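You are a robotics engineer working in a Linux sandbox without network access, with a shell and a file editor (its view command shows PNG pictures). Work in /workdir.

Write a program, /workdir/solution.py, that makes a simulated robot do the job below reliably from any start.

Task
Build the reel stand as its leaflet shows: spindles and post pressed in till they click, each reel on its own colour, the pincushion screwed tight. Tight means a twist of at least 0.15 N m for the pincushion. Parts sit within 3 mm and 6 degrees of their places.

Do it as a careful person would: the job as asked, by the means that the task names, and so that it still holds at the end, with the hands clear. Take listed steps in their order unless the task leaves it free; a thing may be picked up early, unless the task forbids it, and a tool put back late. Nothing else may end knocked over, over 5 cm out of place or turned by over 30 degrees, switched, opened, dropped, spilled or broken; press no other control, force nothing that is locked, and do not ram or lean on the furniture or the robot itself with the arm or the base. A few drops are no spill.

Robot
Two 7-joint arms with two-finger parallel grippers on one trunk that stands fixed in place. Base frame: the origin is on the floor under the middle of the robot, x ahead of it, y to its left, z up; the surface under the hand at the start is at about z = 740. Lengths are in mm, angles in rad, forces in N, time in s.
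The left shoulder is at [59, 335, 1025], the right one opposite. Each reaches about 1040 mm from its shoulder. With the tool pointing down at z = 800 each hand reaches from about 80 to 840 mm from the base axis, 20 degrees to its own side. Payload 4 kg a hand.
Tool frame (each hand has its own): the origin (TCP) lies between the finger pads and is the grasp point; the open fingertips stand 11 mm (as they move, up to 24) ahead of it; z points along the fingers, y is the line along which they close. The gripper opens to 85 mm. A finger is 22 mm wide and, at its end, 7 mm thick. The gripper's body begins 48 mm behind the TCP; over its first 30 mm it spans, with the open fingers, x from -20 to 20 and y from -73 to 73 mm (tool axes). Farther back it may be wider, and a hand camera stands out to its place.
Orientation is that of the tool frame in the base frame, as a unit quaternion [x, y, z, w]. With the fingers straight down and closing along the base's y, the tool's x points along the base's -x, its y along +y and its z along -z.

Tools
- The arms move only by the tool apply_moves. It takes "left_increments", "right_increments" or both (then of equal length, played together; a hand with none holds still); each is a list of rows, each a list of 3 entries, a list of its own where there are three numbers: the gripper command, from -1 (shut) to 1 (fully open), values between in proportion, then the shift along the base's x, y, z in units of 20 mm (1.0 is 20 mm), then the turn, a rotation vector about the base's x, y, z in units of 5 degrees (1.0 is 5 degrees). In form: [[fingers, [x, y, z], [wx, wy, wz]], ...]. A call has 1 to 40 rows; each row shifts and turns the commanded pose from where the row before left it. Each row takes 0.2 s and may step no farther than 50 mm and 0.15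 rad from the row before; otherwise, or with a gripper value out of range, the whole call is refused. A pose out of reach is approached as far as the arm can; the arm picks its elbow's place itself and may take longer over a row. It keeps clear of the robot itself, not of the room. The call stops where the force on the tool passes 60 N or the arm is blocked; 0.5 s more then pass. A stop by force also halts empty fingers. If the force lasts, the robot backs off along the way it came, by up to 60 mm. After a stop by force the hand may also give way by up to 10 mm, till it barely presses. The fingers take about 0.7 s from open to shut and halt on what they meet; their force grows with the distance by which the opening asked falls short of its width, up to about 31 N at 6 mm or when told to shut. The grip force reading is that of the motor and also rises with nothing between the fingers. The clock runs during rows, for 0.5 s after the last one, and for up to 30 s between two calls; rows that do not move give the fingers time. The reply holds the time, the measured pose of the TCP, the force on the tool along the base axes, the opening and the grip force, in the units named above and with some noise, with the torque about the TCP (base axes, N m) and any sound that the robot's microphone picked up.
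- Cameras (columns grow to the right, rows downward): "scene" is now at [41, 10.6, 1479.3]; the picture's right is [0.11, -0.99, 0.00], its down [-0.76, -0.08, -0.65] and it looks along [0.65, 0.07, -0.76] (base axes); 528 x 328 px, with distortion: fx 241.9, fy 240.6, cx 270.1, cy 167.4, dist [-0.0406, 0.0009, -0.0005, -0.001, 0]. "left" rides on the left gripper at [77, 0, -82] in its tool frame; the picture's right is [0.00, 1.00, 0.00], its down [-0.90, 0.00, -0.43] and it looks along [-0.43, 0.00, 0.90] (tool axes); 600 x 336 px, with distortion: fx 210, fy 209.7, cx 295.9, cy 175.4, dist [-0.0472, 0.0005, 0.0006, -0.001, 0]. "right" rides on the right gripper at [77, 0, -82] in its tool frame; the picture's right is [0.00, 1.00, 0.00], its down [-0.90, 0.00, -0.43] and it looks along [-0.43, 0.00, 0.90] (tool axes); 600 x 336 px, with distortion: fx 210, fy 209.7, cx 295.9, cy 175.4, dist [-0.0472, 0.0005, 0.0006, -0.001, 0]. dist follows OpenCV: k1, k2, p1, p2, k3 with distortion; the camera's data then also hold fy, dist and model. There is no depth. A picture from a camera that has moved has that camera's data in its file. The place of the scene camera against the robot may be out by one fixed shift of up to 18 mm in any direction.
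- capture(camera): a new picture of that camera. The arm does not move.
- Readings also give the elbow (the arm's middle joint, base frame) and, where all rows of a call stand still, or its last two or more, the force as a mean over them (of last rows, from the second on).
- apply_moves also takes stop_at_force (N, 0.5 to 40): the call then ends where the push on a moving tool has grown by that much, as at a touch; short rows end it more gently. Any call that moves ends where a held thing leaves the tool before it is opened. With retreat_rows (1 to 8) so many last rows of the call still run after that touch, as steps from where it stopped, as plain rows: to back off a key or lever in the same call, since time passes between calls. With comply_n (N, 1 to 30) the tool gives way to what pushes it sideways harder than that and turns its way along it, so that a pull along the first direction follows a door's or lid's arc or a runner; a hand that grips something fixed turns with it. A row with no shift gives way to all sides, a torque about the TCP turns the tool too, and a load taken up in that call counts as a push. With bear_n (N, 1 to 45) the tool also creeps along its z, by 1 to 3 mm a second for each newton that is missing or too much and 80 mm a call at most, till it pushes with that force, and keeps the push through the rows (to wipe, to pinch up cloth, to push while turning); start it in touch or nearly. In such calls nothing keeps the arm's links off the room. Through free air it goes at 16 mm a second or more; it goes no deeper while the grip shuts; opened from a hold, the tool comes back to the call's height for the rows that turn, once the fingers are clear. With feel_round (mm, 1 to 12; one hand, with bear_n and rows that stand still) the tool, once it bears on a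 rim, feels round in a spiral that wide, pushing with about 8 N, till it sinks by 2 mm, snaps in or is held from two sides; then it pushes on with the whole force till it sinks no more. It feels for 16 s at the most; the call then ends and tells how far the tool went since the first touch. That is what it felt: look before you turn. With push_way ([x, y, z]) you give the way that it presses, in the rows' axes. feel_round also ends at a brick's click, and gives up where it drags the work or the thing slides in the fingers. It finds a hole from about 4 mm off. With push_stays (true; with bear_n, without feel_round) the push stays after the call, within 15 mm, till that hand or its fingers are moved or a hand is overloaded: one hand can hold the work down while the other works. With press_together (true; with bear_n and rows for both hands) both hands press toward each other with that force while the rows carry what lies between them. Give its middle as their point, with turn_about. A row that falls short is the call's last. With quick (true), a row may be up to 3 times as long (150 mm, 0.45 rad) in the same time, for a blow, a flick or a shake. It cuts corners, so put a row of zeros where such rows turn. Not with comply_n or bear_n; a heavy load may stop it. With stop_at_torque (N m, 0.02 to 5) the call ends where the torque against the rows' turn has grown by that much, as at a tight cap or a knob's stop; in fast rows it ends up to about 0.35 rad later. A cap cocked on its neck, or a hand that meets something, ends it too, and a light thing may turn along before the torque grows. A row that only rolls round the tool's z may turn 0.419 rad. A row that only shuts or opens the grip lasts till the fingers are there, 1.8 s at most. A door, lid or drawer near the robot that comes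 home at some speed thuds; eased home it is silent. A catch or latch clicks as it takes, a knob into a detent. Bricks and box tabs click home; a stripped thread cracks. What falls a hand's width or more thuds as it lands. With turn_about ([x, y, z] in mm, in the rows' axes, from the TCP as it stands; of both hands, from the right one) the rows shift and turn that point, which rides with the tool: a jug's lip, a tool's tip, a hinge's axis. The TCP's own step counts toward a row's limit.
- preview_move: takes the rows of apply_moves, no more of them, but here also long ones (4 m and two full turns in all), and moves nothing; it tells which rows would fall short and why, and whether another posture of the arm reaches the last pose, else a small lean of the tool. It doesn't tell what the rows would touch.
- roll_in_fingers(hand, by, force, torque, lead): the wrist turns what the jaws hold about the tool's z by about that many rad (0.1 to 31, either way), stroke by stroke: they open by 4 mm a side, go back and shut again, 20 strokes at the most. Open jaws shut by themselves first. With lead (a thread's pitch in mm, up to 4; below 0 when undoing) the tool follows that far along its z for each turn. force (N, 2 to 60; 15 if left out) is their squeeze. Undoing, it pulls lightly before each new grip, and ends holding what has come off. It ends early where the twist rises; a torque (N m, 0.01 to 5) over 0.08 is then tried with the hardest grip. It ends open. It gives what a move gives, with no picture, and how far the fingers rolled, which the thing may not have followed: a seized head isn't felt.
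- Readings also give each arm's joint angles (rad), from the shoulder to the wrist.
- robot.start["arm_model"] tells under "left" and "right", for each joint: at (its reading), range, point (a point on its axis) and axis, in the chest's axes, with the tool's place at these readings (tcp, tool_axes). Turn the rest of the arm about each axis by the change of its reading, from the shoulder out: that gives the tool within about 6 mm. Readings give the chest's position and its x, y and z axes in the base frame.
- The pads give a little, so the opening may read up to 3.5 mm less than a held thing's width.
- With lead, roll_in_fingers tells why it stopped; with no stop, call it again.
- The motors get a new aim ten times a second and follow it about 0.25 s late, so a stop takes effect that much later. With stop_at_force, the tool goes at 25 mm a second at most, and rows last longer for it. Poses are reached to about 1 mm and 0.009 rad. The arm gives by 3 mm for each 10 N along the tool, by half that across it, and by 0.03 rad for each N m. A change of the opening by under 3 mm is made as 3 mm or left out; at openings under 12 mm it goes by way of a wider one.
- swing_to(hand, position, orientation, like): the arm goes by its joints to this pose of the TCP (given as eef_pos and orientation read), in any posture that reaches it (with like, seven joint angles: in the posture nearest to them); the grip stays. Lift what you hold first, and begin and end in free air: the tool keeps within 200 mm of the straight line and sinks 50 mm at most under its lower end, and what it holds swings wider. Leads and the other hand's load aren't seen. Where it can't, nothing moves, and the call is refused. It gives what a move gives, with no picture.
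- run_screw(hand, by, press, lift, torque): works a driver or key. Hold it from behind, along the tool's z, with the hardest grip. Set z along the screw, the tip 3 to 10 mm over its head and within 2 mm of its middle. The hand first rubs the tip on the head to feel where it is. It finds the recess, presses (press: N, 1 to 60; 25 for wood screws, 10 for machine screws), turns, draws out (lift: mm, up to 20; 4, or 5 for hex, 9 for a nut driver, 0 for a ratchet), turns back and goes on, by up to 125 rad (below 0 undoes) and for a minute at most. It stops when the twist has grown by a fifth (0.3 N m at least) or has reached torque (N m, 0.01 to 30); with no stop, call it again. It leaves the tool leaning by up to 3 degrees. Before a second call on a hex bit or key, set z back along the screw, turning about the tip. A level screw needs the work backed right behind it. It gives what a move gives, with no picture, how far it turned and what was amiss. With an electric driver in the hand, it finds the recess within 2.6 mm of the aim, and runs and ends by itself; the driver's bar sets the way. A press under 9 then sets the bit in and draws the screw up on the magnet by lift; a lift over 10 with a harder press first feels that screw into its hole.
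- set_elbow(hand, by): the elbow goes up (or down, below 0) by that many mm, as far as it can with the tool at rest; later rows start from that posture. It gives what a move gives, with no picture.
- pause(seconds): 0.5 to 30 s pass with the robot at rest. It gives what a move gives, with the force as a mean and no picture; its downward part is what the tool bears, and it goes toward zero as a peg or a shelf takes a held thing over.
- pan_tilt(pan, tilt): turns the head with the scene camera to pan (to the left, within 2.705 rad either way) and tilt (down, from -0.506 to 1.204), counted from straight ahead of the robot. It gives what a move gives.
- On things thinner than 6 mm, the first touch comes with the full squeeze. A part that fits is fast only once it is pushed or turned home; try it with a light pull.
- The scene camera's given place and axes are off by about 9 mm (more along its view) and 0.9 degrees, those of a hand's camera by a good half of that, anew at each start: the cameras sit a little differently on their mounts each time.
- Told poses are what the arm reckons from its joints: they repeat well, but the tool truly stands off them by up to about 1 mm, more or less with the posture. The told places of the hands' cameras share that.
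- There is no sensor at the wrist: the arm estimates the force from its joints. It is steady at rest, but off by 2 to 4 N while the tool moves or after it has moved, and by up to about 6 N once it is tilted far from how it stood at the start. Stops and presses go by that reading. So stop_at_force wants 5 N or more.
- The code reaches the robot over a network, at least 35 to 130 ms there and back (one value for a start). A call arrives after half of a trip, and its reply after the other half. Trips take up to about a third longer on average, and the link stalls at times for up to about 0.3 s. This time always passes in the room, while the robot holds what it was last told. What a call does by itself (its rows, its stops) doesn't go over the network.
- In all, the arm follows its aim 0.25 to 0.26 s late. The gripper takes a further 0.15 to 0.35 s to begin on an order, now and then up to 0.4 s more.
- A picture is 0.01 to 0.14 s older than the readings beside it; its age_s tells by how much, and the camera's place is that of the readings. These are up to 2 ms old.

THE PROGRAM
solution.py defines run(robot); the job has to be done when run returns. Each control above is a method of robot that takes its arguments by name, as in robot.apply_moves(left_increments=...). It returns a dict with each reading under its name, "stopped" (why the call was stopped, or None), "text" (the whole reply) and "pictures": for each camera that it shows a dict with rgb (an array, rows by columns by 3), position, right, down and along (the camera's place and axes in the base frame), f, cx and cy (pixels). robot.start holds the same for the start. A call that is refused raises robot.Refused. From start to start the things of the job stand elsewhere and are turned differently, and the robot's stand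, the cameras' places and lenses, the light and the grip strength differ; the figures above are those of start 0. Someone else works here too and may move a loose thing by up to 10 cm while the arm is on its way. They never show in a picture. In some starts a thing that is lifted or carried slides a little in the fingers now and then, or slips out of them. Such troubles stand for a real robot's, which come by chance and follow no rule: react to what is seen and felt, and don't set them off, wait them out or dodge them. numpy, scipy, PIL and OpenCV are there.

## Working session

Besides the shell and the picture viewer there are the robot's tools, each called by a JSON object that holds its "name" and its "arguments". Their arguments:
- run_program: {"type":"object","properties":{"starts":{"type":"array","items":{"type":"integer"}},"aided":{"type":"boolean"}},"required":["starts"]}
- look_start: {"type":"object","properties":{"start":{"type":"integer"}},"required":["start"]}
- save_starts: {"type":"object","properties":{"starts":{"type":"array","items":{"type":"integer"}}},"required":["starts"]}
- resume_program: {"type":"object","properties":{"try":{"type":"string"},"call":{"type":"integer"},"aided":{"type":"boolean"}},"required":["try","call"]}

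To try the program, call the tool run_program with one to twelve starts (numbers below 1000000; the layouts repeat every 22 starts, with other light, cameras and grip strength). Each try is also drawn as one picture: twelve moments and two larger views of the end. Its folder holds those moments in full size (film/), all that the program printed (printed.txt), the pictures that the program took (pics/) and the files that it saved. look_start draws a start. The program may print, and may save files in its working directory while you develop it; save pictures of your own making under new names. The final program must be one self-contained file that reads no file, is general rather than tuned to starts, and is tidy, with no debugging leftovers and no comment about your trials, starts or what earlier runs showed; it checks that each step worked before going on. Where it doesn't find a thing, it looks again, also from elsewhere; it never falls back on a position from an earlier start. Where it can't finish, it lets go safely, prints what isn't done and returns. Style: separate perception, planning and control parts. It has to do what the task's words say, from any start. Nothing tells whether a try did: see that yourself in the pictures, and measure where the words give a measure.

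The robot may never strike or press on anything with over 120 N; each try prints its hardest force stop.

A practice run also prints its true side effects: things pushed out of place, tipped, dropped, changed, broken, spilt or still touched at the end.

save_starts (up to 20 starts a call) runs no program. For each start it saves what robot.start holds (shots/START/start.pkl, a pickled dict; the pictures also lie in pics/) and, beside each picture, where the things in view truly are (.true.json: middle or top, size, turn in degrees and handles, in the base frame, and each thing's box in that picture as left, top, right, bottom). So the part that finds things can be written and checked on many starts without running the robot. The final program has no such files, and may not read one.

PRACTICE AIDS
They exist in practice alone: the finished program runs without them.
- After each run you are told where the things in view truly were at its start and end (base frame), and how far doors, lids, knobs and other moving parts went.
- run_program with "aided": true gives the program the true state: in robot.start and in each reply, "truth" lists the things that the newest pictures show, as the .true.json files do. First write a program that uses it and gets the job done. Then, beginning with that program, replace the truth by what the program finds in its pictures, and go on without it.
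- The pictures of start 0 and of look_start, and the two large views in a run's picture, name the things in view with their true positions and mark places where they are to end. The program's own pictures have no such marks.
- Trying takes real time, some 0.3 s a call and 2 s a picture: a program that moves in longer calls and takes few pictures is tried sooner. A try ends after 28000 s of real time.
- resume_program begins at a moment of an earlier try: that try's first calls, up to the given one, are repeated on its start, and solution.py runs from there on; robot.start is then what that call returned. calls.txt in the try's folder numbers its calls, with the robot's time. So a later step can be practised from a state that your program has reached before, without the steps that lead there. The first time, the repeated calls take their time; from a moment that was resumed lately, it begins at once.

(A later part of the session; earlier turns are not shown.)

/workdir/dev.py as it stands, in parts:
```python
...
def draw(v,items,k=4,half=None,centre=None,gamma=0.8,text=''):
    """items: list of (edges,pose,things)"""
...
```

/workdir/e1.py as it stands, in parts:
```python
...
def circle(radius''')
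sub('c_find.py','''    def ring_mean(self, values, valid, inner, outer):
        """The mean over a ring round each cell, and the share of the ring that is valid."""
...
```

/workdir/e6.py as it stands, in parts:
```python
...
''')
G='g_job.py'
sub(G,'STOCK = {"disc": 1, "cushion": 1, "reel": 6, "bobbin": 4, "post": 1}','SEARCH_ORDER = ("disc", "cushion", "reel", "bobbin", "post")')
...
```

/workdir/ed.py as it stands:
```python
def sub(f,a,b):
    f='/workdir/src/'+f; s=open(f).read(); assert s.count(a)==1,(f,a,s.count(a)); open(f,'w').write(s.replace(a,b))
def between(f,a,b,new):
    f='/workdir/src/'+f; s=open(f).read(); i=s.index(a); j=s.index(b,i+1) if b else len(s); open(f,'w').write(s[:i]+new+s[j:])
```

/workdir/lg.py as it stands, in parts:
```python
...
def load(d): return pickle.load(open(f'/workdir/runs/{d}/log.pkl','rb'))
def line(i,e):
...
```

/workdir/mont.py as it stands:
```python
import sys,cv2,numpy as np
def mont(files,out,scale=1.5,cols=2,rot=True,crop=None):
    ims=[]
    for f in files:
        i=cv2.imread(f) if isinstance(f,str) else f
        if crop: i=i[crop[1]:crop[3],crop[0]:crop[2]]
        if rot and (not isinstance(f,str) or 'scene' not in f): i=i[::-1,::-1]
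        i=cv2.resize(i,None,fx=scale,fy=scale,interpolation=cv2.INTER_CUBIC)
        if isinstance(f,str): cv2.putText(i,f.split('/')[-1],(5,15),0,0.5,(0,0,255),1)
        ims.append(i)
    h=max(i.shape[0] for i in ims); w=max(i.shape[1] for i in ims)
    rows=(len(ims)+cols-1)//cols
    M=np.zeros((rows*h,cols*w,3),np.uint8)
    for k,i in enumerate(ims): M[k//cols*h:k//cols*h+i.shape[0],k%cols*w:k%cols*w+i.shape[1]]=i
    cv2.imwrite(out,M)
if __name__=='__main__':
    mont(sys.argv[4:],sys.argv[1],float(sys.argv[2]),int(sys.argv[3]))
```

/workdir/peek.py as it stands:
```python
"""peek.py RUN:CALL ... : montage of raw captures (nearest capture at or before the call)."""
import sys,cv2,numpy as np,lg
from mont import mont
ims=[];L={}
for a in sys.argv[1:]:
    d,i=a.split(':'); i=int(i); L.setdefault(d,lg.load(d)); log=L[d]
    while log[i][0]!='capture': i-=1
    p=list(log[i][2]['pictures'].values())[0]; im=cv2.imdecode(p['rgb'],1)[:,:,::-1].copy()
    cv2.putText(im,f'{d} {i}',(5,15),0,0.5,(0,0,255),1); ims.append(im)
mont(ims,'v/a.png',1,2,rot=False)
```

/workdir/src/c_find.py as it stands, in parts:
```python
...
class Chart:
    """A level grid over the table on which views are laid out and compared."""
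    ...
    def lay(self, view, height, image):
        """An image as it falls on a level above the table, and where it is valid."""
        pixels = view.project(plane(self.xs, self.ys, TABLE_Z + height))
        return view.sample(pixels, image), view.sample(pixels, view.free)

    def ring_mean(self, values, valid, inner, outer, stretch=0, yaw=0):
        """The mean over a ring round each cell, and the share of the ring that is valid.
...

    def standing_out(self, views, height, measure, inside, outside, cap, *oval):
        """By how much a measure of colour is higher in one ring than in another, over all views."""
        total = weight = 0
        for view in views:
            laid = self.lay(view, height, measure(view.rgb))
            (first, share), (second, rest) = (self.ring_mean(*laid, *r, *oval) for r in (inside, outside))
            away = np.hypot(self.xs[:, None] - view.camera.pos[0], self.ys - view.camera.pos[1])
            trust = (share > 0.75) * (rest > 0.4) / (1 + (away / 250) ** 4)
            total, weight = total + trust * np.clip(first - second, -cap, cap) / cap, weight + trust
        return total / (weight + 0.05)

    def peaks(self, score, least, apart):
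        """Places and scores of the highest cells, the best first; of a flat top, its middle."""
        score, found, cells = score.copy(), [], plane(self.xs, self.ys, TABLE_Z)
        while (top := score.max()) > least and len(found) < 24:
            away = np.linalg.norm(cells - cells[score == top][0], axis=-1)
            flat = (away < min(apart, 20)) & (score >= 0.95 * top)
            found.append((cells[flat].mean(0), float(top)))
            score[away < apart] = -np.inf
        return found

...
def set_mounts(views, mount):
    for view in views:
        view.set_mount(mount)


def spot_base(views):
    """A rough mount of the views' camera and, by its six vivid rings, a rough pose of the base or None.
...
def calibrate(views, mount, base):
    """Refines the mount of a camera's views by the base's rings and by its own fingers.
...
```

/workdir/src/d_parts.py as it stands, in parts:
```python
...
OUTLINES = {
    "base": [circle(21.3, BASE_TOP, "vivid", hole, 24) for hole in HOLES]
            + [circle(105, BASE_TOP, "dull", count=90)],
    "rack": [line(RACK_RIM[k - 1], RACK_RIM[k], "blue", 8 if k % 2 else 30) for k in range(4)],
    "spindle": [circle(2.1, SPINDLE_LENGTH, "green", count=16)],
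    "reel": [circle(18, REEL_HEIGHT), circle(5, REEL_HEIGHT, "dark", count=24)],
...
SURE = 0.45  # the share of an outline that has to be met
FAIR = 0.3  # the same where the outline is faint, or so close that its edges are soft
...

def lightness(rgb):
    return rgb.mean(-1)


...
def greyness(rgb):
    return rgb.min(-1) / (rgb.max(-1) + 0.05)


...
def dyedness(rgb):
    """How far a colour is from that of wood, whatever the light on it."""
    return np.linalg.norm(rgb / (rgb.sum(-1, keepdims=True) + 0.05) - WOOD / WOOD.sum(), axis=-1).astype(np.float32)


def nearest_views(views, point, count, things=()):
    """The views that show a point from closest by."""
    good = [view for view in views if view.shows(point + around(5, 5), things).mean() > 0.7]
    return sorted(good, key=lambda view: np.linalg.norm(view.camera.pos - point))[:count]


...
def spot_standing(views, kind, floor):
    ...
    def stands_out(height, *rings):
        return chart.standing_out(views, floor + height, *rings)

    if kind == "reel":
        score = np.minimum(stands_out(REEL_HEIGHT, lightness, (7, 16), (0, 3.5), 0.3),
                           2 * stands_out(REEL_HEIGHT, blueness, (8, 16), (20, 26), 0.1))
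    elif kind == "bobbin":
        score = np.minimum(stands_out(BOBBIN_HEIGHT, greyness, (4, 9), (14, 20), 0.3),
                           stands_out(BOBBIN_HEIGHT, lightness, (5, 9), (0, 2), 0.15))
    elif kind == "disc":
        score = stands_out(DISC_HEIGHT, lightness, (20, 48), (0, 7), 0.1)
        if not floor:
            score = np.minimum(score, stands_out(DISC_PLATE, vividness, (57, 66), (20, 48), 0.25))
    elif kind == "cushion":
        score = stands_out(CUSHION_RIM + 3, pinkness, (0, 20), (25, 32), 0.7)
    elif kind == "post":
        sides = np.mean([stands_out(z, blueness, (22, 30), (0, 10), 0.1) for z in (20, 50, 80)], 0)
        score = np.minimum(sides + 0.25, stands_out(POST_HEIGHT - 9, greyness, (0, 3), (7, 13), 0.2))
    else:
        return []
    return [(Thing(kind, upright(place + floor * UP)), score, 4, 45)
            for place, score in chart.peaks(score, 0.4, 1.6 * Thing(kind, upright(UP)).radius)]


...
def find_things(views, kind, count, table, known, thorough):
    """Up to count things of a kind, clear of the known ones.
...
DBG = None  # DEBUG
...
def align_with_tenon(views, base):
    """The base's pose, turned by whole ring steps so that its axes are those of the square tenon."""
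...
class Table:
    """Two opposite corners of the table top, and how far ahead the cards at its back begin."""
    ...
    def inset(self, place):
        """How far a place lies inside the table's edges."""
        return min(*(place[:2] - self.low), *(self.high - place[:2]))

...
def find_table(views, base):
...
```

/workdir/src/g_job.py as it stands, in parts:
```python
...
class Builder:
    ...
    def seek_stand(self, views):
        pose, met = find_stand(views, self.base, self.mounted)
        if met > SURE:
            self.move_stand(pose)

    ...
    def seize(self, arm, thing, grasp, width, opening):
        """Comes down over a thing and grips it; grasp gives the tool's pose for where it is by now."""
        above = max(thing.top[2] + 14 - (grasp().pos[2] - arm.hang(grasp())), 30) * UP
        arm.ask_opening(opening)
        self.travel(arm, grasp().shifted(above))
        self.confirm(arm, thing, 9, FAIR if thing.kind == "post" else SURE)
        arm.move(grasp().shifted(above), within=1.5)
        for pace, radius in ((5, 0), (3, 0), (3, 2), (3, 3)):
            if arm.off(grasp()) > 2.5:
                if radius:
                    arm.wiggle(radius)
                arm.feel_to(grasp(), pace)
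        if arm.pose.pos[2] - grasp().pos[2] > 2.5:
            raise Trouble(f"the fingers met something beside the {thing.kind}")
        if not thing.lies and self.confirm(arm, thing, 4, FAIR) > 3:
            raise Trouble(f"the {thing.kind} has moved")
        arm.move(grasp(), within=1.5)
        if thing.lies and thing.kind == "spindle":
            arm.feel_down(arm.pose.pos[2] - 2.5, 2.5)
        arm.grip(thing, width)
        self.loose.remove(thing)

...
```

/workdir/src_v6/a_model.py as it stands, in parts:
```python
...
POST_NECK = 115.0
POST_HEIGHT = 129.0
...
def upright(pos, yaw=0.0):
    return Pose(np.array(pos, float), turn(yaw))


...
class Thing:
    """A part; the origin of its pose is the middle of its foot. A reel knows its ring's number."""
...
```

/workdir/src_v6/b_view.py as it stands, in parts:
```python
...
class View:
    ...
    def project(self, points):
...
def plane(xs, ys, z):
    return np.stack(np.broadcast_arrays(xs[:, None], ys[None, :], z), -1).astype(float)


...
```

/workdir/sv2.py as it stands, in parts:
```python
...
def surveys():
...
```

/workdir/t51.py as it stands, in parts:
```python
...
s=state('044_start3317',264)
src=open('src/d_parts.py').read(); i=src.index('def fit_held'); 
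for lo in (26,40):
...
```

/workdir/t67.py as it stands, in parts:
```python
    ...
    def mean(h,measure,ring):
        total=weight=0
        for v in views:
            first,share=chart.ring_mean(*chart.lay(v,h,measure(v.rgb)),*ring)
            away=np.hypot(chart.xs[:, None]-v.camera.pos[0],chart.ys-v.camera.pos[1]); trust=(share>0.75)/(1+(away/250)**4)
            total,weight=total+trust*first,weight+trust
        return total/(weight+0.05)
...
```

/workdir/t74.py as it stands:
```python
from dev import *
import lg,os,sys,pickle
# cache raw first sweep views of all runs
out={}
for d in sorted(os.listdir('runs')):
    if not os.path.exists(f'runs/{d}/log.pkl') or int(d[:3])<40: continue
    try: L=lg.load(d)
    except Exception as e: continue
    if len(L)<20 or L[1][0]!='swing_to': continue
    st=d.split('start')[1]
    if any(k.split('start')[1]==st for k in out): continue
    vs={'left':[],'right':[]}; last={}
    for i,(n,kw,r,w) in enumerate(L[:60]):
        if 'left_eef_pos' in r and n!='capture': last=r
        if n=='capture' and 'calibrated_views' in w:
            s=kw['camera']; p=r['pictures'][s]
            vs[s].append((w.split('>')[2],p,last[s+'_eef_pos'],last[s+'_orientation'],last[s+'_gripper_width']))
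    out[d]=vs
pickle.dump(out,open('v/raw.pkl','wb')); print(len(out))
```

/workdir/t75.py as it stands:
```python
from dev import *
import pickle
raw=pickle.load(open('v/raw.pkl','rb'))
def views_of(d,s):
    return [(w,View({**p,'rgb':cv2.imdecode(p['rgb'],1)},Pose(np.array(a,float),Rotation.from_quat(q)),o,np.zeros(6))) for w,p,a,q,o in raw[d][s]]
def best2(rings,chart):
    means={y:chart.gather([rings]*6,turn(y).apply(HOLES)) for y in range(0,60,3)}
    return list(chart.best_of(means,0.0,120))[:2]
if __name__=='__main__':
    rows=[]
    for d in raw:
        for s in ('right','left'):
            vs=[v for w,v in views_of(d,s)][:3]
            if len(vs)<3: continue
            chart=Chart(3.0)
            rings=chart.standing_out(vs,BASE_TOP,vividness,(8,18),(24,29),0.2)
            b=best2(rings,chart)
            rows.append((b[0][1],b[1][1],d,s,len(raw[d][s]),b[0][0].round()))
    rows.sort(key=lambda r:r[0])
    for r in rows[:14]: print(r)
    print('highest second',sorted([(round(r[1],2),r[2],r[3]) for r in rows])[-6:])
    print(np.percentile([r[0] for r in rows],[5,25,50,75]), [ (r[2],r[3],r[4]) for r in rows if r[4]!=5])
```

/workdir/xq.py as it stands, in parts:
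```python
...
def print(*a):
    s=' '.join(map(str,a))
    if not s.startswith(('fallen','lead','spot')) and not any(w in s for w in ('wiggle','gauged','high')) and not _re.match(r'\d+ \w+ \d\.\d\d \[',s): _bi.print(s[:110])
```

```bash
cd /workdir && cat src/e_plan.py src/e_up.py
```

```text
# ======================================================================================
# Planning
# ======================================================================================

PITCHES = (15, 20, 25, 30, 35, 40, 45)


class Trouble(Exception):
    """A step can't be planned, or didn't go as planned."""


@dataclass(eq=False)
class Slot:
    """A place on the stand for a kind of thing, given relative to the part in another slot.

    Once filled it knows its part, the side of the arm that brought it, and whether it is home.
    """
    kind: str
    carrier: "Slot"
    offset: np.ndarray
    ring: int = -1
    part: Thing = None
    side: str = None
    home: bool = False

    @property
    def seat(self):
        return upright(self.carrier.part.pose(self.offset), self.carrier.part.pose.yaw)


def list_slots(base):
    """The places on the stand in the leaflet's order; within a step, the farthest first."""
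    def far_first(points):
        return np.argsort(-base.pose(points)[:, 0])

    ground = Slot("base", None, np.zeros(3), part=base)
    spindles = [Slot("spindle", ground, HOLES[k] + HOLE_FLOOR * UP, k) for k in far_first(HOLES)]
    reels = [Slot("reel", slot, (BASE_TOP - HOLE_FLOOR) * UP, slot.ring) for slot in spindles]
    post = Slot("post", ground, BASE_TOP * UP)
    disc = Slot("disc", post, POST_SHOULDER * UP)
    bobbins = [Slot("bobbin", disc, PINS[k] + DISC_PLATE * UP) for k in far_first(PINS)]
    return spindles + reels + [post, disc] + bobbins + [Slot("cushion", post, CUSHION_SEAT * UP)]


def choose(loose, slot, attempt):
    """The thing to take for a slot: one that stands in the seat's way, else another at each new attempt."""
    fitting = [thing for thing in loose if thing.kind == slot.kind and not thing.lies
               and (slot.kind != "reel" or thing.ring == slot.ring)]
    if not fitting:
        raise Trouble(f"no {slot.kind} stands in sight")
    fitting = [thing for thing in fitting if thing.distance(slot.seat(5 * UP)) < thing.radius] or fitting
    return sorted(fitting, key=lambda thing: thing.pose.pos[0])[attempt % len(fitting)]


@dataclass(frozen=True)
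class Grip:
    """How a kind of thing is taken: width, room for each finger and the best lean of the hand.

    The thing's axis crosses the pads at depth along the tool, and their lowest corner stays
    at one of the heights above the thing's foot.
    """
    width: float
    room: float
    pitch: float
    depth: float
    heights: tuple

    @property
    def opening(self):
        return self.width + 2 * self.room


GRIPS = {
    "spindle": Grip(8, 9, 25, 5.5, (26,)),
    "reel": Grip(36, 6, 22, 7, (12, 28)),
    "post": Grip(28, 9, 20, 5.5, (56,)),
    "disc": Grip(28, 5, 20, 22, (DISC_PLATE + 2,)),
    "bobbin": Grip(21, 5, 15, 22, (2,)),
    "cushion": Grip(44, 5, 20, 16, (5,)),
}


def hand_turn(yaw, pitch):
    """The hand leaning by pitch toward yaw, with its camera on the upper side."""
    return turn(yaw) * Rotation.from_euler("y", -pitch, degrees=True) * Rotation.from_quat([1, 0, 0, 0])


def nominal_hold(kind, pitch, height):
    """The pose in the tool frame of a thing that is gripped as planned."""
    rot = hand_turn(0, pitch)
    crossing = rot.apply([0, 0, GRIPS[kind].depth])
    corner = rot.apply([-11, 0, 24])
    return Pose(np.array([-crossing[0], 0, height - corner[2]]), rot).inv()


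def centred_hold(tool, pose, pads):
    """The pose in the tool frame of a thing once the fingers have shut on it, pads mm up its axis."""
    local = tool.inv() * pose
    axis = local.rot.apply(UP)
    rot = hand_turn(0, np.degrees(np.arctan2(axis[0], -axis[2]))).inv()
    return Pose(local(pads * UP) * [1, 0, 1] - rot.apply(pads * UP), rot)


@dataclass(frozen=True)
class Reach:
    """What an arm can reach, by the distance of its wrist from its shoulder."""
    shoulder: np.ndarray
    span: float
    hand: float

    def margin(self, tool):
        away = np.linalg.norm(tool([0, 0, -self.hand]) - self.shoulder)
        return min(self.span - 15 - away, away - 255)

    def bearing(self, place):
        return np.degrees(np.arctan2(place[1] - self.shoulder[1], place[0] - self.shoulder[0]))

    def crossing(self, place):
        """A cost for reaching over to the other arm's side."""
        return max(0, -place[1] * np.sign(self.shoulder[1])) / 60

    def aloft(self, rot):
        """The tool's pose at a turn of the hand, with the wrist high up where it can turn freely."""
        return Pose(self.shoulder + [420, 0, 260] + rot.apply([0, 0, self.hand]), rot)


def is_askew(tool):
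    """Whether the hand leans far, or with its camera on the lower side."""
    camera_rise, _, rise = tool.rot.as_matrix()[2]
    return camera_rise < -0.1 or rise > -0.67


def clearance(tool, opening, things, table):
    """The least gap between the hand and the things or the cards; the table it may touch."""
    points = tool(hand_points(opening))
    near = [thing for thing in things if np.linalg.norm(thing.pose.pos[:2] - tool.pos[:2]) < 400]
    return min(table.gap_to_cards(points).min(), points[:, 2].min() - TABLE_Z + 12,
               *(thing.distance(points).min() for thing in near))


def awkwardness(reach, tools, opening, things, table, lift):
    """A cost for poses of the tool that grows near the end of the arm's reach and near things.

    The hand has to reach lift mm higher too.
    """
    margin = min(reach.margin(tool.shifted(up * UP)) for tool in tools for up in (0, lift))
    if margin <= 0:
        return np.inf
    gap = min(clearance(tool, opening, things, table) for tool in tools)
    return (max(0, 30 - margin) / 20) ** 2 + (max(0, 7 - gap) / 1.5) ** 2


def best_stance(reach, kind, pose, hold, things, table, lift, sweep=0):
    """The cost and yaw of the best way to stand over a thing at pose, holding it as hold.

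    The hand has to turn by sweep either way from there.
    """
    bearing = reach.bearing(pose.pos)
    if kind in SYMMETRY:
        offsets = wrap(pose.yaw - bearing + np.arange(4) * 90.0)
    else:
        offsets = np.arange(-100, 101, 10.0)
    best = np.inf, bearing
    for offset in sorted(offsets[abs(offsets) < 105], key=abs):
        cost = (offset / 45) ** 2
        if cost >= best[0]:
            break
        tools = [upright(pose.pos, bearing + offset + way) * hold.inv() for way in {-sweep, sweep}]
        cost += awkwardness(reach, tools, GRIPS[kind].opening, things, table, lift)
        if cost < best[0]:
            best = cost, bearing + offset
    return best


@dataclass(frozen=True)
class Transfer:
    """Which arm takes a thing, how it holds it, and the thing's yaw to the hand when taken."""
    cost: float
    side: str
    hold: Pose
    yaw: float


def plan_transfer(reaches, thing, seat, things, table, sweep):
    """The best way to bring a thing to its seat with one lean of the hand, or None."""
    grip, others = GRIPS[thing.kind], [other for other in things if other is not thing]
    plans = []
    for (side, reach), pitch, height in product(reaches.items(), PITCHES, grip.heights):
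        hold = nominal_hold(thing.kind, pitch, height)
        take, yaw = best_stance(reach, thing.kind, thing.pose, hold, others, table, 140)
        if np.isfinite(take):
            put, _ = best_stance(reach, thing.kind, seat, hold, others, table, 90, sweep)
            bother = reach.crossing(thing.pose.pos) + ((pitch - grip.pitch) / 8) ** 2 + 2 * (height > grip.heights[0])
            plans.append(Transfer(take + put + bother, side, hold, yaw))
    return min((plan for plan in plans if np.isfinite(plan.cost)), key=lambda p: p.cost, default=None)


def screwing_stance(reach, cushion, things, table, sweep):
    """The hold and middle yaw with which the hand, as upright as it can be, turns the cushion."""
    others = [other for other in things if other is not cushion]
    stances = []
    for pitch in PITCHES:
        hold = nominal_hold("cushion", pitch, GRIPS["cushion"].heights[0])
        cost, yaw = best_stance(reach, "cushion", cushion.pose, hold, others, table, 60, sweep)
        stances.append((cost + (pitch / 15) ** 2, hold, yaw))
    return min(stances, key=lambda stance: stance[0])[1:]


def pressing_pose(reach, top):
    """The tool's pose, as upright as the arm reaches, with its shut fingertips on a point."""
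    for pitch in range(0, 31, 5):
        rot = hand_turn(reach.bearing(top), pitch)
        tool = Pose(top + rot.apply([pitch / 8, 0, -24]), rot)
        if reach.margin(tool.shifted(20 * UP)) > 0:
            break
    return tool


def safe_height(start, goal, hang, things):
    """The tool's height at which all that hangs from it passes over the things on the way."""
    way = np.linspace(start[:2], goal[:2], 12)
    tops = [thing.top[2] for thing in things
            if np.linalg.norm(way - thing.pose.pos[:2], axis=1).min() < thing.radius + 110]
    return max(tops + [TABLE_Z + 20]) + 16 + hang


def viewpoint(target, yaw, pitch, distance):
    """The tool's pose at which its camera looks at a target from that far."""
    rot = hand_turn(yaw, pitch)
    return Pose(target - rot.apply(CAMERA_PLACE + distance * CAMERA_AXIS + [15, 0, 0]), rot)


# ======================================================================================
# Planning: a thing that has fallen over
# ======================================================================================

# How the hand may lean from a lying thing's axis, and how far from its foot the pads may begin.
LEANS_AND_HEIGHTS = {
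    "spindle": ((75, 66, -38), (32, 42, 52)),
    "reel": ((66, 60, -36), (9,)),
    "post": ((72, 62, -36), (30, 55)),
    "bobbin": ((66, 60, -36), (2,)),
    "cushion": ((60, -36), (3,)),
}
CRAMPED = 22  # the cost from which on the hand is likely to brush against something


@dataclass(frozen=True)
class Righting:
    """Which arm takes a lying thing, the tool's pose in its frame, its width there and where it goes."""
    cost: float
    side: str
    start: Pose
    grasp: Pose
    width: float
    goal: Pose

    @property
    def opening(self):
        return min(85, self.width + 12)


def lying_grasps(thing):
    """Ways to take a lying thing: the tool's pose in its frame, its width, whether it can stand then, a cost.

    To stand it up the fingers close across it, leaning toward its foot. Steeper grasps, and
    those by its two ends, only serve to move it to a better place. So do all grasps of a propped
    thing, which reach farther under it since its height is less sure. Its own x points down.
    """
    leans, heights = LEANS_AND_HEIGHTS[thing.kind]
    width, below = GRIPS[thing.kind].width, min(SOLIDS[thing.kind][0].half[0] - 0.5 + 6 * thing.propped, 12)
    for lean, height in product(leans + (90, 110, 125), heights):
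        rot, stands = hand_turn(0 if lean > 0 else 180, lean), lean < 90 and not thing.propped
        tips = rot.apply(fingertips(width))
        tool = Pose(np.array([below - tips[:, 0].max(), 0, height - tips[:, 2].min()]), rot)
        yield tool, width, stands, 8 * (not stands) + 2 * (lean < 0)
    for lean, yaw in product((0, 15, 30, 40, 50), (90, -90)) if thing.kind in ("spindle", "reel", "bobbin") else ():
        rot = lying(thing.kind, UP, 0).pose.rot.inv() * hand_turn(yaw, lean)
        low, high = rot.apply(fingertips(thing.height))
        share = 0.4 * below / max(low[0] - high[0], 0.8 * below) if lean < 35 else 0
        under = low + [0, share, 0] * (high - low)
        yield Pose([below, 0, thing.height / 2] - under, rot), thing.height, False, 9 + lean / below / 2


def free_spots(reach, things, table):
    """A few roomy places on the table near an arm."""
    spots = plane(np.arange(table.low[0] + 50, 740, 15), np.arange(table.low[1] + 50, table.high[1] - 50, 15),
                  TABLE_Z).reshape(-1, 3)
    room = np.min([thing.distance(spots + 5 * UP) for thing in things], 0)
    worth, chosen = np.minimum(room, 70) - abs(spots[:, 1] - reach.shoulder[1]) / 10, []
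    for _ in range(5):
        chosen.append(spots[worth.argmax()])
        worth[np.linalg.norm(spots - chosen[-1], axis=1) < 60] = -np.inf
    return chosen


def resting_poses(kind, stands, reach, things, table):
    """Where a thing may be set down, each with a cost: a standing spindle in the rack, all else on the table."""
    if kind == "spindle" and stands:
        spots = [seat.pos for rack in things if rack.kind == "rack" for seat in rack_seats(rack)
                 if all(thing.distance(seat(40 * UP)) > 5 for thing in things)]
    else:
        spots = free_spots(reach, things, table)
    for spot, offset in product(spots, (-20, 20, -50, 50, -85, 85)):
        yaw = reach.bearing(spot) + offset
        rest = Thing(kind, upright(spot, yaw)) if stands else lying(kind, spot, yaw + 180)
        axis = rest.pose(np.outer(np.linspace(0, rest.height, 7), UP))
        if stands or min(thing.distance(axis).min() for thing in things) > rest.radius + 5:
            yield rest.pose, (offset / 60) ** 2


def plan_righting(reaches, thing, things, table):
    """The ways to stand a lying thing up or to lay it where that is easier, the best first.

    Of ways that differ only in where the fingers take it, the best alone is kept.
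    """
    others, plans = [other for other in things if other is not thing], []
    starts = [thing.pose] + [thing.end_for_end] * (thing.kind in ("reel", "bobbin"))
    off_floor = 6 * UP * (thing.pose.pos[2] - thing.radius > TABLE_Z + 5)
    rests = {(side, stands): list(resting_poses(thing.kind, stands, reach, others, table))
             for side, reach in reaches.items() for stands in (True, False)}

    def cost(reach, tool, width):
        backward = max(0, -tool.rot.apply(UP) @ heading(reach.bearing(tool.pos)))
        return (backward / 0.15) ** 2 + reach.crossing(tool.pos) / 2 \
            + awkwardness(reach, [tool], min(85, width + 12), others, table, 80)

    for (side, reach), start in product(reaches.items(), starts):
        for grasp, width, stands, bother in lying_grasps(thing):
            take = cost(reach, (start * grasp).shifted(off_floor), width)
            if take < 30:
                put, goal = min(((cost(reach, goal * grasp, width) + askance, goal)
                                 for goal, askance in rests[side, stands]), key=itemgetter(0), default=(np.inf, None))
                if put < 30:
                    plans.append(Righting(take + put + bother, side, start, grasp, width, goal))
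    unlike = {}
    for plan in sorted(plans, key=lambda plan: plan.cost):
        unlike.setdefault((plan.side, *(plan.start * plan.grasp).rot.as_matrix().round(1).ravel()), plan)
    return list(unlike.values())


def find_hindrance(reaches, thing, loose, things, table):
    """The standing thing but for which a lying one could be taken with ease, or None."""
    standing = [other for other in loose if not other.lies and other.kind != "spindle"]
    for other in sorted(standing, key=lambda other: other.distance(thing.middle))[:3]:
        plans = plan_righting(reaches, thing, [each for each in things if each is not other], table)
        if plans and plans[0].cost < CRAMPED - 2:
            return other
    return None
```

```bash
cd /workdir && python peek.py 063_start7701:5 063_start7701:286 063_start7701:289 063_start7701:292 063_start7701:294 063_start7701:324
```

```text
(no output)
```

View /workdir/v/a.png

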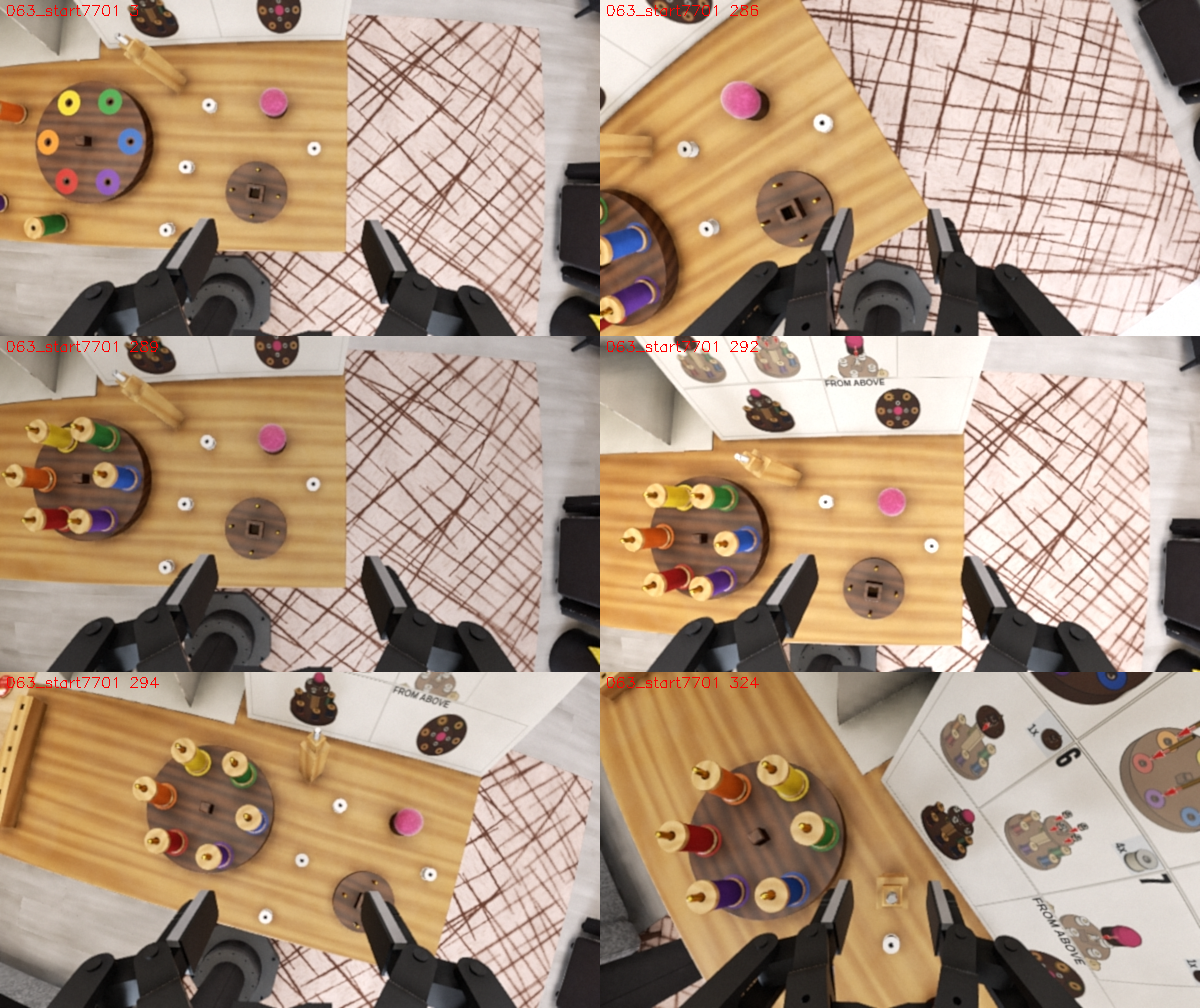

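```bash
cd /workdir && python t74.py && cat > t85.py <<'E'
"""Cache calibrated surveys (mounts, base, table, true post) for all raw surveys."""
from t75 import *
import os
keys=list(raw)[::-1][int(sys.argv[1])::2]
f=f'v/cal{sys.argv[1]}.pkl'
done={}
for k in (0,1):
    if os.path.exists(f'v/cal{k}.pkl'): done.update(pickle.load(open(f'v/cal{k}.pkl','rb')))
out={d:done[d] for d in keys if d in done}
for d in keys:
    if d in out: continue
    views=[];ms=[]
    for s in ('right','left'):
        vs=[v for w,v in views_of(d,s)]
        vs=vs[:5] if len(vs)==5 else [vs[k] for k in (0,1,2,5,8)]
        m,b=spot_base(vs[:3])
        m,b,e=calibrate(vs,m,b); m,b,e=calibrate(vs,m,b); views+=vs; ms.append(m)
    b=align_with_tenon(views,b); t=find_table(views,b)
    out[d]=(ms,b.pos,b.yaw,(t.low,t.high,t.back))
pickle.dump(out,open(f+'.new','wb'))
E
(python t85.py 0 > o1.txt 2>&1 & python t85.py 1 > o2.txt 2>&1; wait); mv v/cal0.pkl.new v/cal0.pkl; mv v/cal1.pkl.new v/cal1.pkl; cat o1.txt o2.txt
cat > sv3.py <<'E'
from t75 import *
import dev
cal={**pickle.load(open('v/cal0.pkl','rb')),**pickle.load(open('v/cal1.pkl','rb'))}
def survey(d):
    ms,p,y,t=cal[d]; views=[]
    for s,m in zip(('right','left'),ms):
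        vs=[v for w,v in views_of(d,s)]
        vs=vs[:5] if len(vs)==5 else [vs[k] for k in (0,1,2,5,8)]
        set_mounts(vs,m); views+=vs
    return views,Thing('base',upright(p,y)),Table(*t)
E
python - <<'E'
from sv3 import *
views,base,table=survey('063_start7701'); print(table)
dev.DBG=[]
r=find_things(views,'post',1,table,[base],False)
for t,s,m in dev.DBG: print(t.pose.pos,round(t.pose.yaw),round(s,2),round(m,2),round(table.inset(t.middle)))
print(r[0].pose.pos)
E
```

```text
106
Table(low=array([ 518., -436.]), high=array([899., 440.]), back=np.float64(857.0))
[ 560.3 -411.1  740. ] 42 0.65 0.3 25
[ 811.3 -114.6  740. ] -40 0.63 0.2 88
[561.4 379.2 740. ] 37 0.55 0.13 43
[ 638.4 -418.4  740. ] -15 0.55 0.34 18
[783.5 371.3 740. ] 36 0.54 0.2 69
[ 805.6 -408.8  740. ] -19 0.52 0.22 27
[ 842.8 -362.3  740. ] -47 0.52 0.19 56
[ 879.1 -110.7  740. ] -14 0.52 0.25 20
[553.9 314.3 740. ] 31 0.51 0.39 36
[ 881.  -319.9  740. ] 38 0.5 0.25 18
[869.4  -1.6 740. ] 3 0.49 0.22 30
[591.7 308.  740. ] -45 0.49 0.23 74
[560.3 265.9 740. ] 16 0.48 0.14 42
[ 708.2 -364.4  740. ] -31 0.48 0.17 72
[ 844.7 -316.2  740. ] -21 0.47 0.18 54
[551.8 342.4 740. ] 8 0.47 0.16 34
[ 688.9 -409.7  740. ] 17 0.47 0.24 26
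[ 549.8 -342.5  740. ] 0 0.46 0.29 32
[650.  305.6 740. ] -45 0.45 0.18 132
[ 839.8 -210.6  740. ] -45 0.44 0.11 59Traceback (most recent call last):
  File "<stdin>", line 6, in <module>
IndexError: list index out of range
```

```bash
cd /workdir && python - <<'E'
from sv3 import *
views,base,table=survey('063_start7701')
dev.DBG=[]
r=find_things(views,'post',1,table,[base],False)
t=dev.DBG[1][0]
ims=[]
vs=nearest_views(views,t.top,4,[base])
for v in vs: ims.append(draw(v,[(OUTLINES['post'],t.pose,[t])],k=3,half=50,gamma=1))
for v in vs: ims.append(draw(v,[],k=3,half=50,gamma=1,centre=v.project(t.middle)))
mont(ims,'v/a.png',1,4,rot=False)
print([round(float(np.linalg.norm(v.camera.pos-t.top))) for v in vs])
import lg
L=lg.load('063_start7701'); print(lg.line(328,L[328]))
E
```

```text
[235, 246, 261, 270]
328 t556 r 1  p806.0,-146.3,822.7 y57 F-1.2,-0.7,-0.4 w46.2   take>seize>move
```

View /workdir/v/a.png

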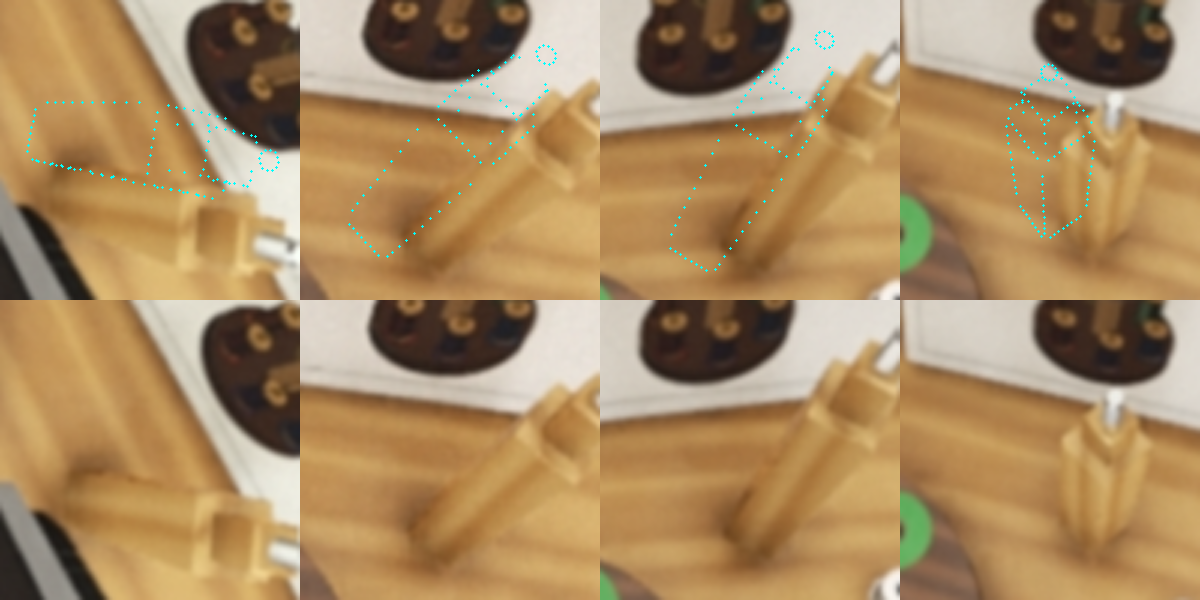

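```bash
cd /workdir && cat > t86.py <<'E'
from sv3 import *
keys=list(cal)[int(sys.argv[1])::2]
def level(chart,views,height,measure,ring):
    total=weight=0
    for view in views:
        first,share=chart.ring_mean(*chart.lay(view,height,measure(view.rgb)),*ring)
        away=np.hypot(chart.xs[:,None]-view.camera.pos[0],chart.ys-view.camera.pos[1])
        trust=(share>0.75)/(1+(away/250)**4)
        total,weight=total+trust*first,weight+trust
    return total/(weight+0.05)
out={}
for d in keys:
    views,base,table=survey(d); chart=Chart(2.0); so=partial(chart.standing_out,views)
    Ls={'sides':np.mean([so(z,blueness,(22,30),(0,10),0.1) for z in (20,50,80)],0),
        'tip':so(120,greyness,(0,3),(7,13),0.2),'tip3':so(120,greyness,(0,3),(7,13),0.35),'tip2':so(118,greyness,(0,2),(5,9),0.3),
        'tip4':so(124,greyness,(0,2),(6,10),0.3)}
    wood=lambda rgb:np.clip((0.62-greyness(rgb))/0.1,0,1).astype(np.float32)
    wood2=lambda rgb:np.clip((0.12-dyedness(rgb))/0.04,0,1).astype(np.float32)
    grey=lambda rgb:np.clip((greyness(rgb)-0.5)/0.2,0,1).astype(np.float32)
    Ls['neck']=level(chart,views,102,wood,(0,5)); Ls['neck2']=level(chart,views,102,wood2,(0,5)); Ls['body']=level(chart,views,75,wood2,(0,11)); Ls['grey']=level(chart,views,122,grey,(0,2))
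    r=find_things(views,'post',1,table,[base],False)
    out[d]=({k:v.astype(np.float16) for k,v in Ls.items()},r[0].pose.pos if r else np.array([806,-146,740.]))
pickle.dump(out,open(f'v/post{sys.argv[1]}.pkl','wb'))
E
(python t86.py 0 > o1.txt 2>&1 & python t86.py 1 > o2.txt 2>&1; wait); cat o1.txt o2.txt; cat > t87.py <<'E'
from sv3 import *
P={**pickle.load(open('v/post0.pkl','rb')),**pickle.load(open('v/post1.pkl','rb'))}
chart=Chart(2.0); cells=plane(chart.xs,chart.ys,740)
mn=lambda *a:reduce(np.minimum,a)
F={'now':lambda L:mn(L['sides']+0.25,L['tip']),'tip':lambda L:L['tip'],'tip3':lambda L:L['tip3'],'tip2':lambda L:L['tip2'],'tip4':lambda L:L['tip4'],
 'tip*neck':lambda L:L['tip']*L['neck'],'tip*neck2':lambda L:L['tip']*L['neck2'],'tip*neck2*body':lambda L:L['tip']*L['neck2']*L['body'],'tip2*neck2':lambda L:L['tip2']*L['neck2'],
 'grey*neck':lambda L:L['grey']*L['neck'],'grey*neck2':lambda L:L['grey']*L['neck2'],'tip*grey*neck':lambda L:L['tip']*L['grey']*L['neck'],'tip*grey*neck2':lambda L:L['tip']*L['grey']*L['neck2']}
for name,f in F.items():
    rows=[]
    for d,(L,p) in P.items():
        s=f({k:v.astype(np.float32) for k,v in L.items()}); low,high,_=cal[d][3]
        inside=((cells[...,:2]>low-25)&(cells[...,:2]<high+25)).all(-1); away=np.linalg.norm(cells-p,axis=-1)
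        rows.append((s[away<4].max(),s[(away>10)&inside].max(),d[-4:]))
    t,fl=np.array([r[:2] for r in rows]).T
    print(f'{name:16}','true',np.sort(t)[:4].round(2).tolist().__repr__()[:0],' '.join(f'{x:.2f}' for x in np.sort(t)[:4]),'| false',' '.join(f'{x:.2f}' for x in np.sort(fl)[-3:]),f'med {np.median(fl):.2f}','| margin',' '.join(f'{x:.2f}' for x in np.sort(t-fl)[:4]),rows[np.argmin(t-fl)][2])
E
python t87.py
```

```text
now              true  0.43 0.58 0.67 0.68 | false 0.81 0.81 0.84 med 0.65 | margin -0.22 -0.09 -0.09 -0.07 7701
tip              true  0.64 0.78 0.80 0.80 | false 0.95 0.95 0.95 med 0.79 | margin -0.15 -0.15 -0.10 -0.10 3318
tip3             true  0.44 0.47 0.48 0.50 | false 0.78 0.87 0.93 med 0.50 | margin -0.28 -0.20 -0.20 -0.12 5513
tip2             true  0.52 0.57 0.58 0.61 | false 0.72 0.75 0.90 med 0.59 | margin -0.17 -0.06 -0.04 -0.04 5513
tip4             true  0.37 0.38 0.39 0.39 | false 0.73 0.76 0.83 med 0.58 | margin -0.26 -0.24 -0.24 -0.21 3318
tip*neck         true  0.62 0.74 0.74 0.76 | false 0.77 0.79 0.91 med 0.64 | margin -0.08 -0.02 -0.01 0.01 5513
tip*neck2        true  0.63 0.64 0.64 0.66 | false 0.80 0.82 0.91 med 0.63 | margin -0.14 -0.10 -0.06 -0.05 1256
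tip*neck2*body   true  0.58 0.59 0.59 0.59 | false 0.73 0.75 0.75 med 0.53 | margin -0.05 -0.05 -0.00 0.01 t145
tip2*neck2       true  0.49 0.51 0.52 0.53 | false 0.56 0.64 0.87 med 0.45 | margin -0.17 -0.05 0.01 0.04 5513
grey*neck        true  0.74 0.81 0.81 0.82 | false 0.93 0.94 0.96 med 0.86 | margin -0.09 -0.09 -0.06 -0.05 t347
grey*neck2       true  0.76 0.78 0.81 0.81 | false 0.94 0.95 0.96 med 0.90 | margin -0.12 -0.10 -0.10 -0.09 t347
tip*grey*neck    true  0.59 0.71 0.72 0.73 | false 0.73 0.75 0.85 med 0.51 | margin -0.03 0.04 0.06 0.09 5513
tip*grey*neck2   true  0.60 0.63 0.64 0.65 | false 0.76 0.78 0.85 med 0.56 | margin -0.11 -0.05 -0.04 0.06 1256
```

```bash
cd /workdir && cat > t88.py <<'E'
from sv3 import *
P={**pickle.load(open('v/post0.pkl','rb')),**pickle.load(open('v/post1.pkl','rb'))}
chart=Chart(2.0); cells=plane(chart.xs,chart.ys,740)
F={'tip*grey*neck':lambda L:L['tip']*L['grey']*L['neck'],'tip*grey*neck*body':lambda L:L['tip']*L['grey']*L['neck']*L['body'],'tip*neck':lambda L:L['tip']*L['neck'],'grey*neck':lambda L:L['grey']*L['neck'],
'grey*neck*body':lambda L:L['grey']*L['neck']*L['body'],'tip*grey*body':lambda L:L['tip']*L['grey']*L['body'],'tip*body':lambda L:L['tip']*L['body'],'tip*grey':lambda L:L['tip']*L['grey'],'tip2*grey*neck':lambda L:L['tip2']*L['grey']*L['neck']}
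for name,f in F.items():
    rows=[]
    for d,(L,p) in P.items():
        s=f({k:v.astype(np.float32) for k,v in L.items()}); low,high,_=cal[d][3]
        inside=((cells[...,:2]>low-25)&(cells[...,:2]<high+25)).all(-1); away=np.linalg.norm(cells-p,axis=-1)
        far=np.where((away>40)&inside,s,0)
        pk=chart.peaks(s*inside,0.1,12); rank=[k for k,(q,_) in enumerate(pk) if np.linalg.norm(q-p)<5]
        rows.append((s[away<4].max(),s[(away>8)&(away<=40)].max(),far.max(),rank[0] if rank else 99,d[-4:],cells[far==far.max()][0][:2]))
    t,n,fl,rk=np.array([r[:4] for r in rows]).T; J=lambda a:' '.join(f'{x:.2f}' for x in a)
    print(f'{name:18}','true',J(np.sort(t)[:3]),'| near margin',J(np.sort(t-n)[:3]),'| far',J(np.sort(fl)[-3:]),f'med {np.median(fl):.2f}','margin',J(np.sort(t-fl)[:3]),rows[np.argmin(t-fl)][4:],'rank',np.sort(rk)[-4:])
E
python t88.py
```

```text
tip*grey*neck      true 0.59 0.71 0.72 | near margin 0.20 0.36 0.39 | far 0.73 0.75 0.85 med 0.51 margin -0.03 0.04 0.06 ('5513', array([590., 432.])) rank [0. 0. 0. 1.]
tip*grey*neck*body true 0.59 0.64 0.68 | near margin 0.20 0.40 0.42 | far 0.66 0.69 0.73 med 0.40 margin 0.09 0.09 0.10 ('6606', array([ 588., -290.])) rank [0. 0. 0. 0.]
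tip*neck           true 0.62 0.74 0.74 | near margin 0.15 0.29 0.29 | far 0.77 0.79 0.91 med 0.64 margin -0.08 -0.02 -0.01 ('5513', array([592., 432.])) rank [ 1.  1.  1. 99.]
grey*neck          true 0.74 0.81 0.81 | near margin 0.13 0.14 0.15 | far 0.93 0.94 0.96 med 0.86 margin -0.09 -0.09 -0.06 ('t347', array([588., 264.])) rank [3. 4. 4. 5.]
grey*neck*body     true 0.65 0.71 0.73 | near margin 0.13 0.14 0.15 | far 0.91 0.92 0.94 med 0.75 margin -0.19 -0.13 -0.12 ('t347', array([588., 264.])) rank [ 8.  9. 10. 11.]
tip*grey*body      true 0.61 0.71 0.72 | near margin 0.10 0.28 0.29 | far 0.79 0.80 0.81 med 0.56 margin -0.01 -0.01 0.03 ('t145', array([612., 444.])) rank [0. 0. 1. 1.]
tip*body           true 0.63 0.74 0.75 | near margin 0.02 0.22 0.23 | far 0.84 0.87 0.88 med 0.62 margin -0.04 -0.04 0.01 ('3321', array([ 610., -416.])) rank [ 0.  1.  1. 99.]
tip*grey           true 0.61 0.75 0.76 | near margin 0.07 0.09 0.13 | far 0.91 0.91 0.91 med 0.74 margin -0.13 -0.12 -0.07 ('7701', array([ 556., -338.])) rank [1. 1. 1. 1.]
tip2*grey*neck     true 0.48 0.51 0.53 | near margin 0.24 0.31 0.39 | far 0.48 0.49 0.50 med 0.35 margin 0.06 0.11 0.16 ('7701', array([ 864., -314.])) rank [0. 0. 0. 0.]
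```

```bash
cd /workdir && python - <<'E'
from ed import *
between('c_find.py','    def standing_out(','    def peaks(','''    def blend(self, views, ratings):
        """The mean of the views' scores where each is valid; a near view counts more."""
        total = weight = 0
        for view, (score, valid) in zip(views, ratings):
            away = np.hypot(self.xs[:, None] - view.camera.pos[0], self.ys - view.camera.pos[1])
            trust = valid / (1 + (away / 250) ** 4)
            total, weight = total + trust * score, weight + trust
        return total / (weight + 0.05)

    def standing_out(self, views, height, measure, inside, outside, cap, *oval):
        """By how much a measure of colour is higher in one ring than in another, over all views."""
        def rate(view):
            laid = self.lay(view, height, measure(view.rgb))
            (first, share), (second, rest) = (self.ring_mean(*laid, *r, *oval) for r in (inside, outside))
            return np.clip(first - second, -cap, cap) / cap, (share > 0.75) & (rest > 0.4)

        return self.blend(views, map(rate, views))

    def filling(self, views, height, measure, radius, none, full):
        """How far a spot is filled with a colour, whose measure runs from none to full, over all views."""
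        def rate(view):
            image = np.clip((measure(view.rgb) - none) / (full - none), 0, 1)
            mean, share = self.ring_mean(*self.lay(view, height, image), 0, radius)
            return mean, share > 0.75

        return self.blend(views, map(rate, views))

''')
sub('d_parts.py','''        return chart.standing_out(views, floor + height, *rings)

    if kind == "reel":
''','''        return chart.standing_out(views, floor + height, *rings)

    def fills(height, *spot):
        return chart.filling(views, floor + height, *spot)

    if kind == "reel":
''')
sub('d_parts.py','''        sides = np.mean([stands_out(z, blueness, (22, 30), (0, 10), 0.1) for z in (20, 50, 80)], 0)
        score = np.minimum(sides + 0.25, stands_out(POST_HEIGHT - 9, greyness, (0, 3), (7, 13), 0.2))
''','''        tip = stands_out(POST_NECK + 5, greyness, (0, 3), (7, 13), 0.2) * fills(POST_NECK + 7, greyness, 2, 0.5, 0.7)
        score = tip * fills(POST_NECK - 13, greyness, 5, 0.62, 0.52) * fills(75, dyedness, 11, 0.12, 0.08)
''')
sub('d_parts.py','''def lightness(rgb):''','''def least_met(kind):
    return FAIR if kind == "post" else SURE


def lightness(rgb):''')
sub('d_parts.py','''                if met > SURE:
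                    found''','''                if met > least_met(kind):
                    found''')
sub('g_job.py','FAIR if thing.kind == "post" else SURE','least_met(thing.kind)')
E
cat > t89.py <<'E'
from sv3 import *
P={**pickle.load(open('v/post0.pkl','rb')),**pickle.load(open('v/post1.pkl','rb'))}
rows=[]
for d in list(cal)[int(sys.argv[1])::2]:
    views,base,table=survey(d); p=P[d][1]
    for name,vs in (('all',views),('sweep',views[:3]+views[5:8])):
        dev.DBG=[]; r=find_things(vs,'post',1,table,[base],name=='sweep')
        true=max([(s*m,s,m) for t,s,m in dev.DBG if np.linalg.norm(t.pose.pos-p)<4 and not t.lies],default=(0,0,0))
        rest=max([(s*m*(1 if table.inset(t.middle)+25*(not t.lies)>17 else 0.5),s,m,t.lies) for t,s,m in dev.DBG if np.linalg.norm(t.pose.pos-p)>=4 and m>FAIR],default=(0,0,0,0))
        rows.append((name,d[-4:],*true,*rest,bool(r) and np.linalg.norm(r[0].pose.pos-p)<4))
pickle.dump(rows,open(f'v/r{sys.argv[1]}.pkl','wb'))
E
(python t89.py 0 > o1.txt 2>&1 & python t89.py 1 > o2.txt 2>&1; wait); cat o1.txt o2.txt; cat > t90.py <<'E'
import pickle
R=pickle.load(open('v/r0.pkl','rb'))+pickle.load(open('v/r1.pkl','rb'))
for name in ('all','sweep'):
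    r=[x for x in R if x[0]==name]; print(name,sum(x[-1] for x in r),len(r),'min score',round(min(x[3] for x in r),2),'min met',round(min(x[4] for x in r),2))
    for x in sorted(r,key=lambda x:x[2]-x[5])[:6]: print('  ',x[1],' '.join(f'{float(v):.2f}' for v in x[2:]))
E
python t90.py
```

```text
Still running in the background as job /tmp/bash_jobs.1000/26321f821c23 (pid 9614).
```

```bash
cat /tmp/bash_jobs.1000/26321f821c23/stdout /tmp/bash_jobs.1000/26321f821c23/stderr
```

```text
all 105 106 min score 0 min met 0
   7701 0.00 0.00 0.00 0.33 0.76 0.44 0.00 0.00
   t145 0.45 0.74 0.61 0.23 0.65 0.36 0.00 1.00
   3319 0.38 0.77 0.50 0.14 0.43 0.33 0.00 1.00
   6606 0.44 0.72 0.61 0.17 0.54 0.31 0.00 1.00
   6600 0.45 0.82 0.55 0.15 0.46 0.32 0.00 1.00
   5523 0.48 0.76 0.63 0.17 0.48 0.35 0.00 1.00
sweep 105 106 min score 0 min met 0
   7701 0.00 0.00 0.00 0.49 0.84 0.59 0.00 0.00
   3317 0.50 0.67 0.75 0.42 0.96 0.43 1.00 1.00
   6600 0.47 0.80 0.58 0.36 0.98 0.37 1.00 1.00
   6621 0.45 0.80 0.56 0.34 0.98 0.35 1.00 1.00
   4401 0.44 0.82 0.54 0.32 0.97 0.33 1.00 1.00
   5506 0.45 0.73 0.62 0.32 0.97 0.33 1.00 1.00
```

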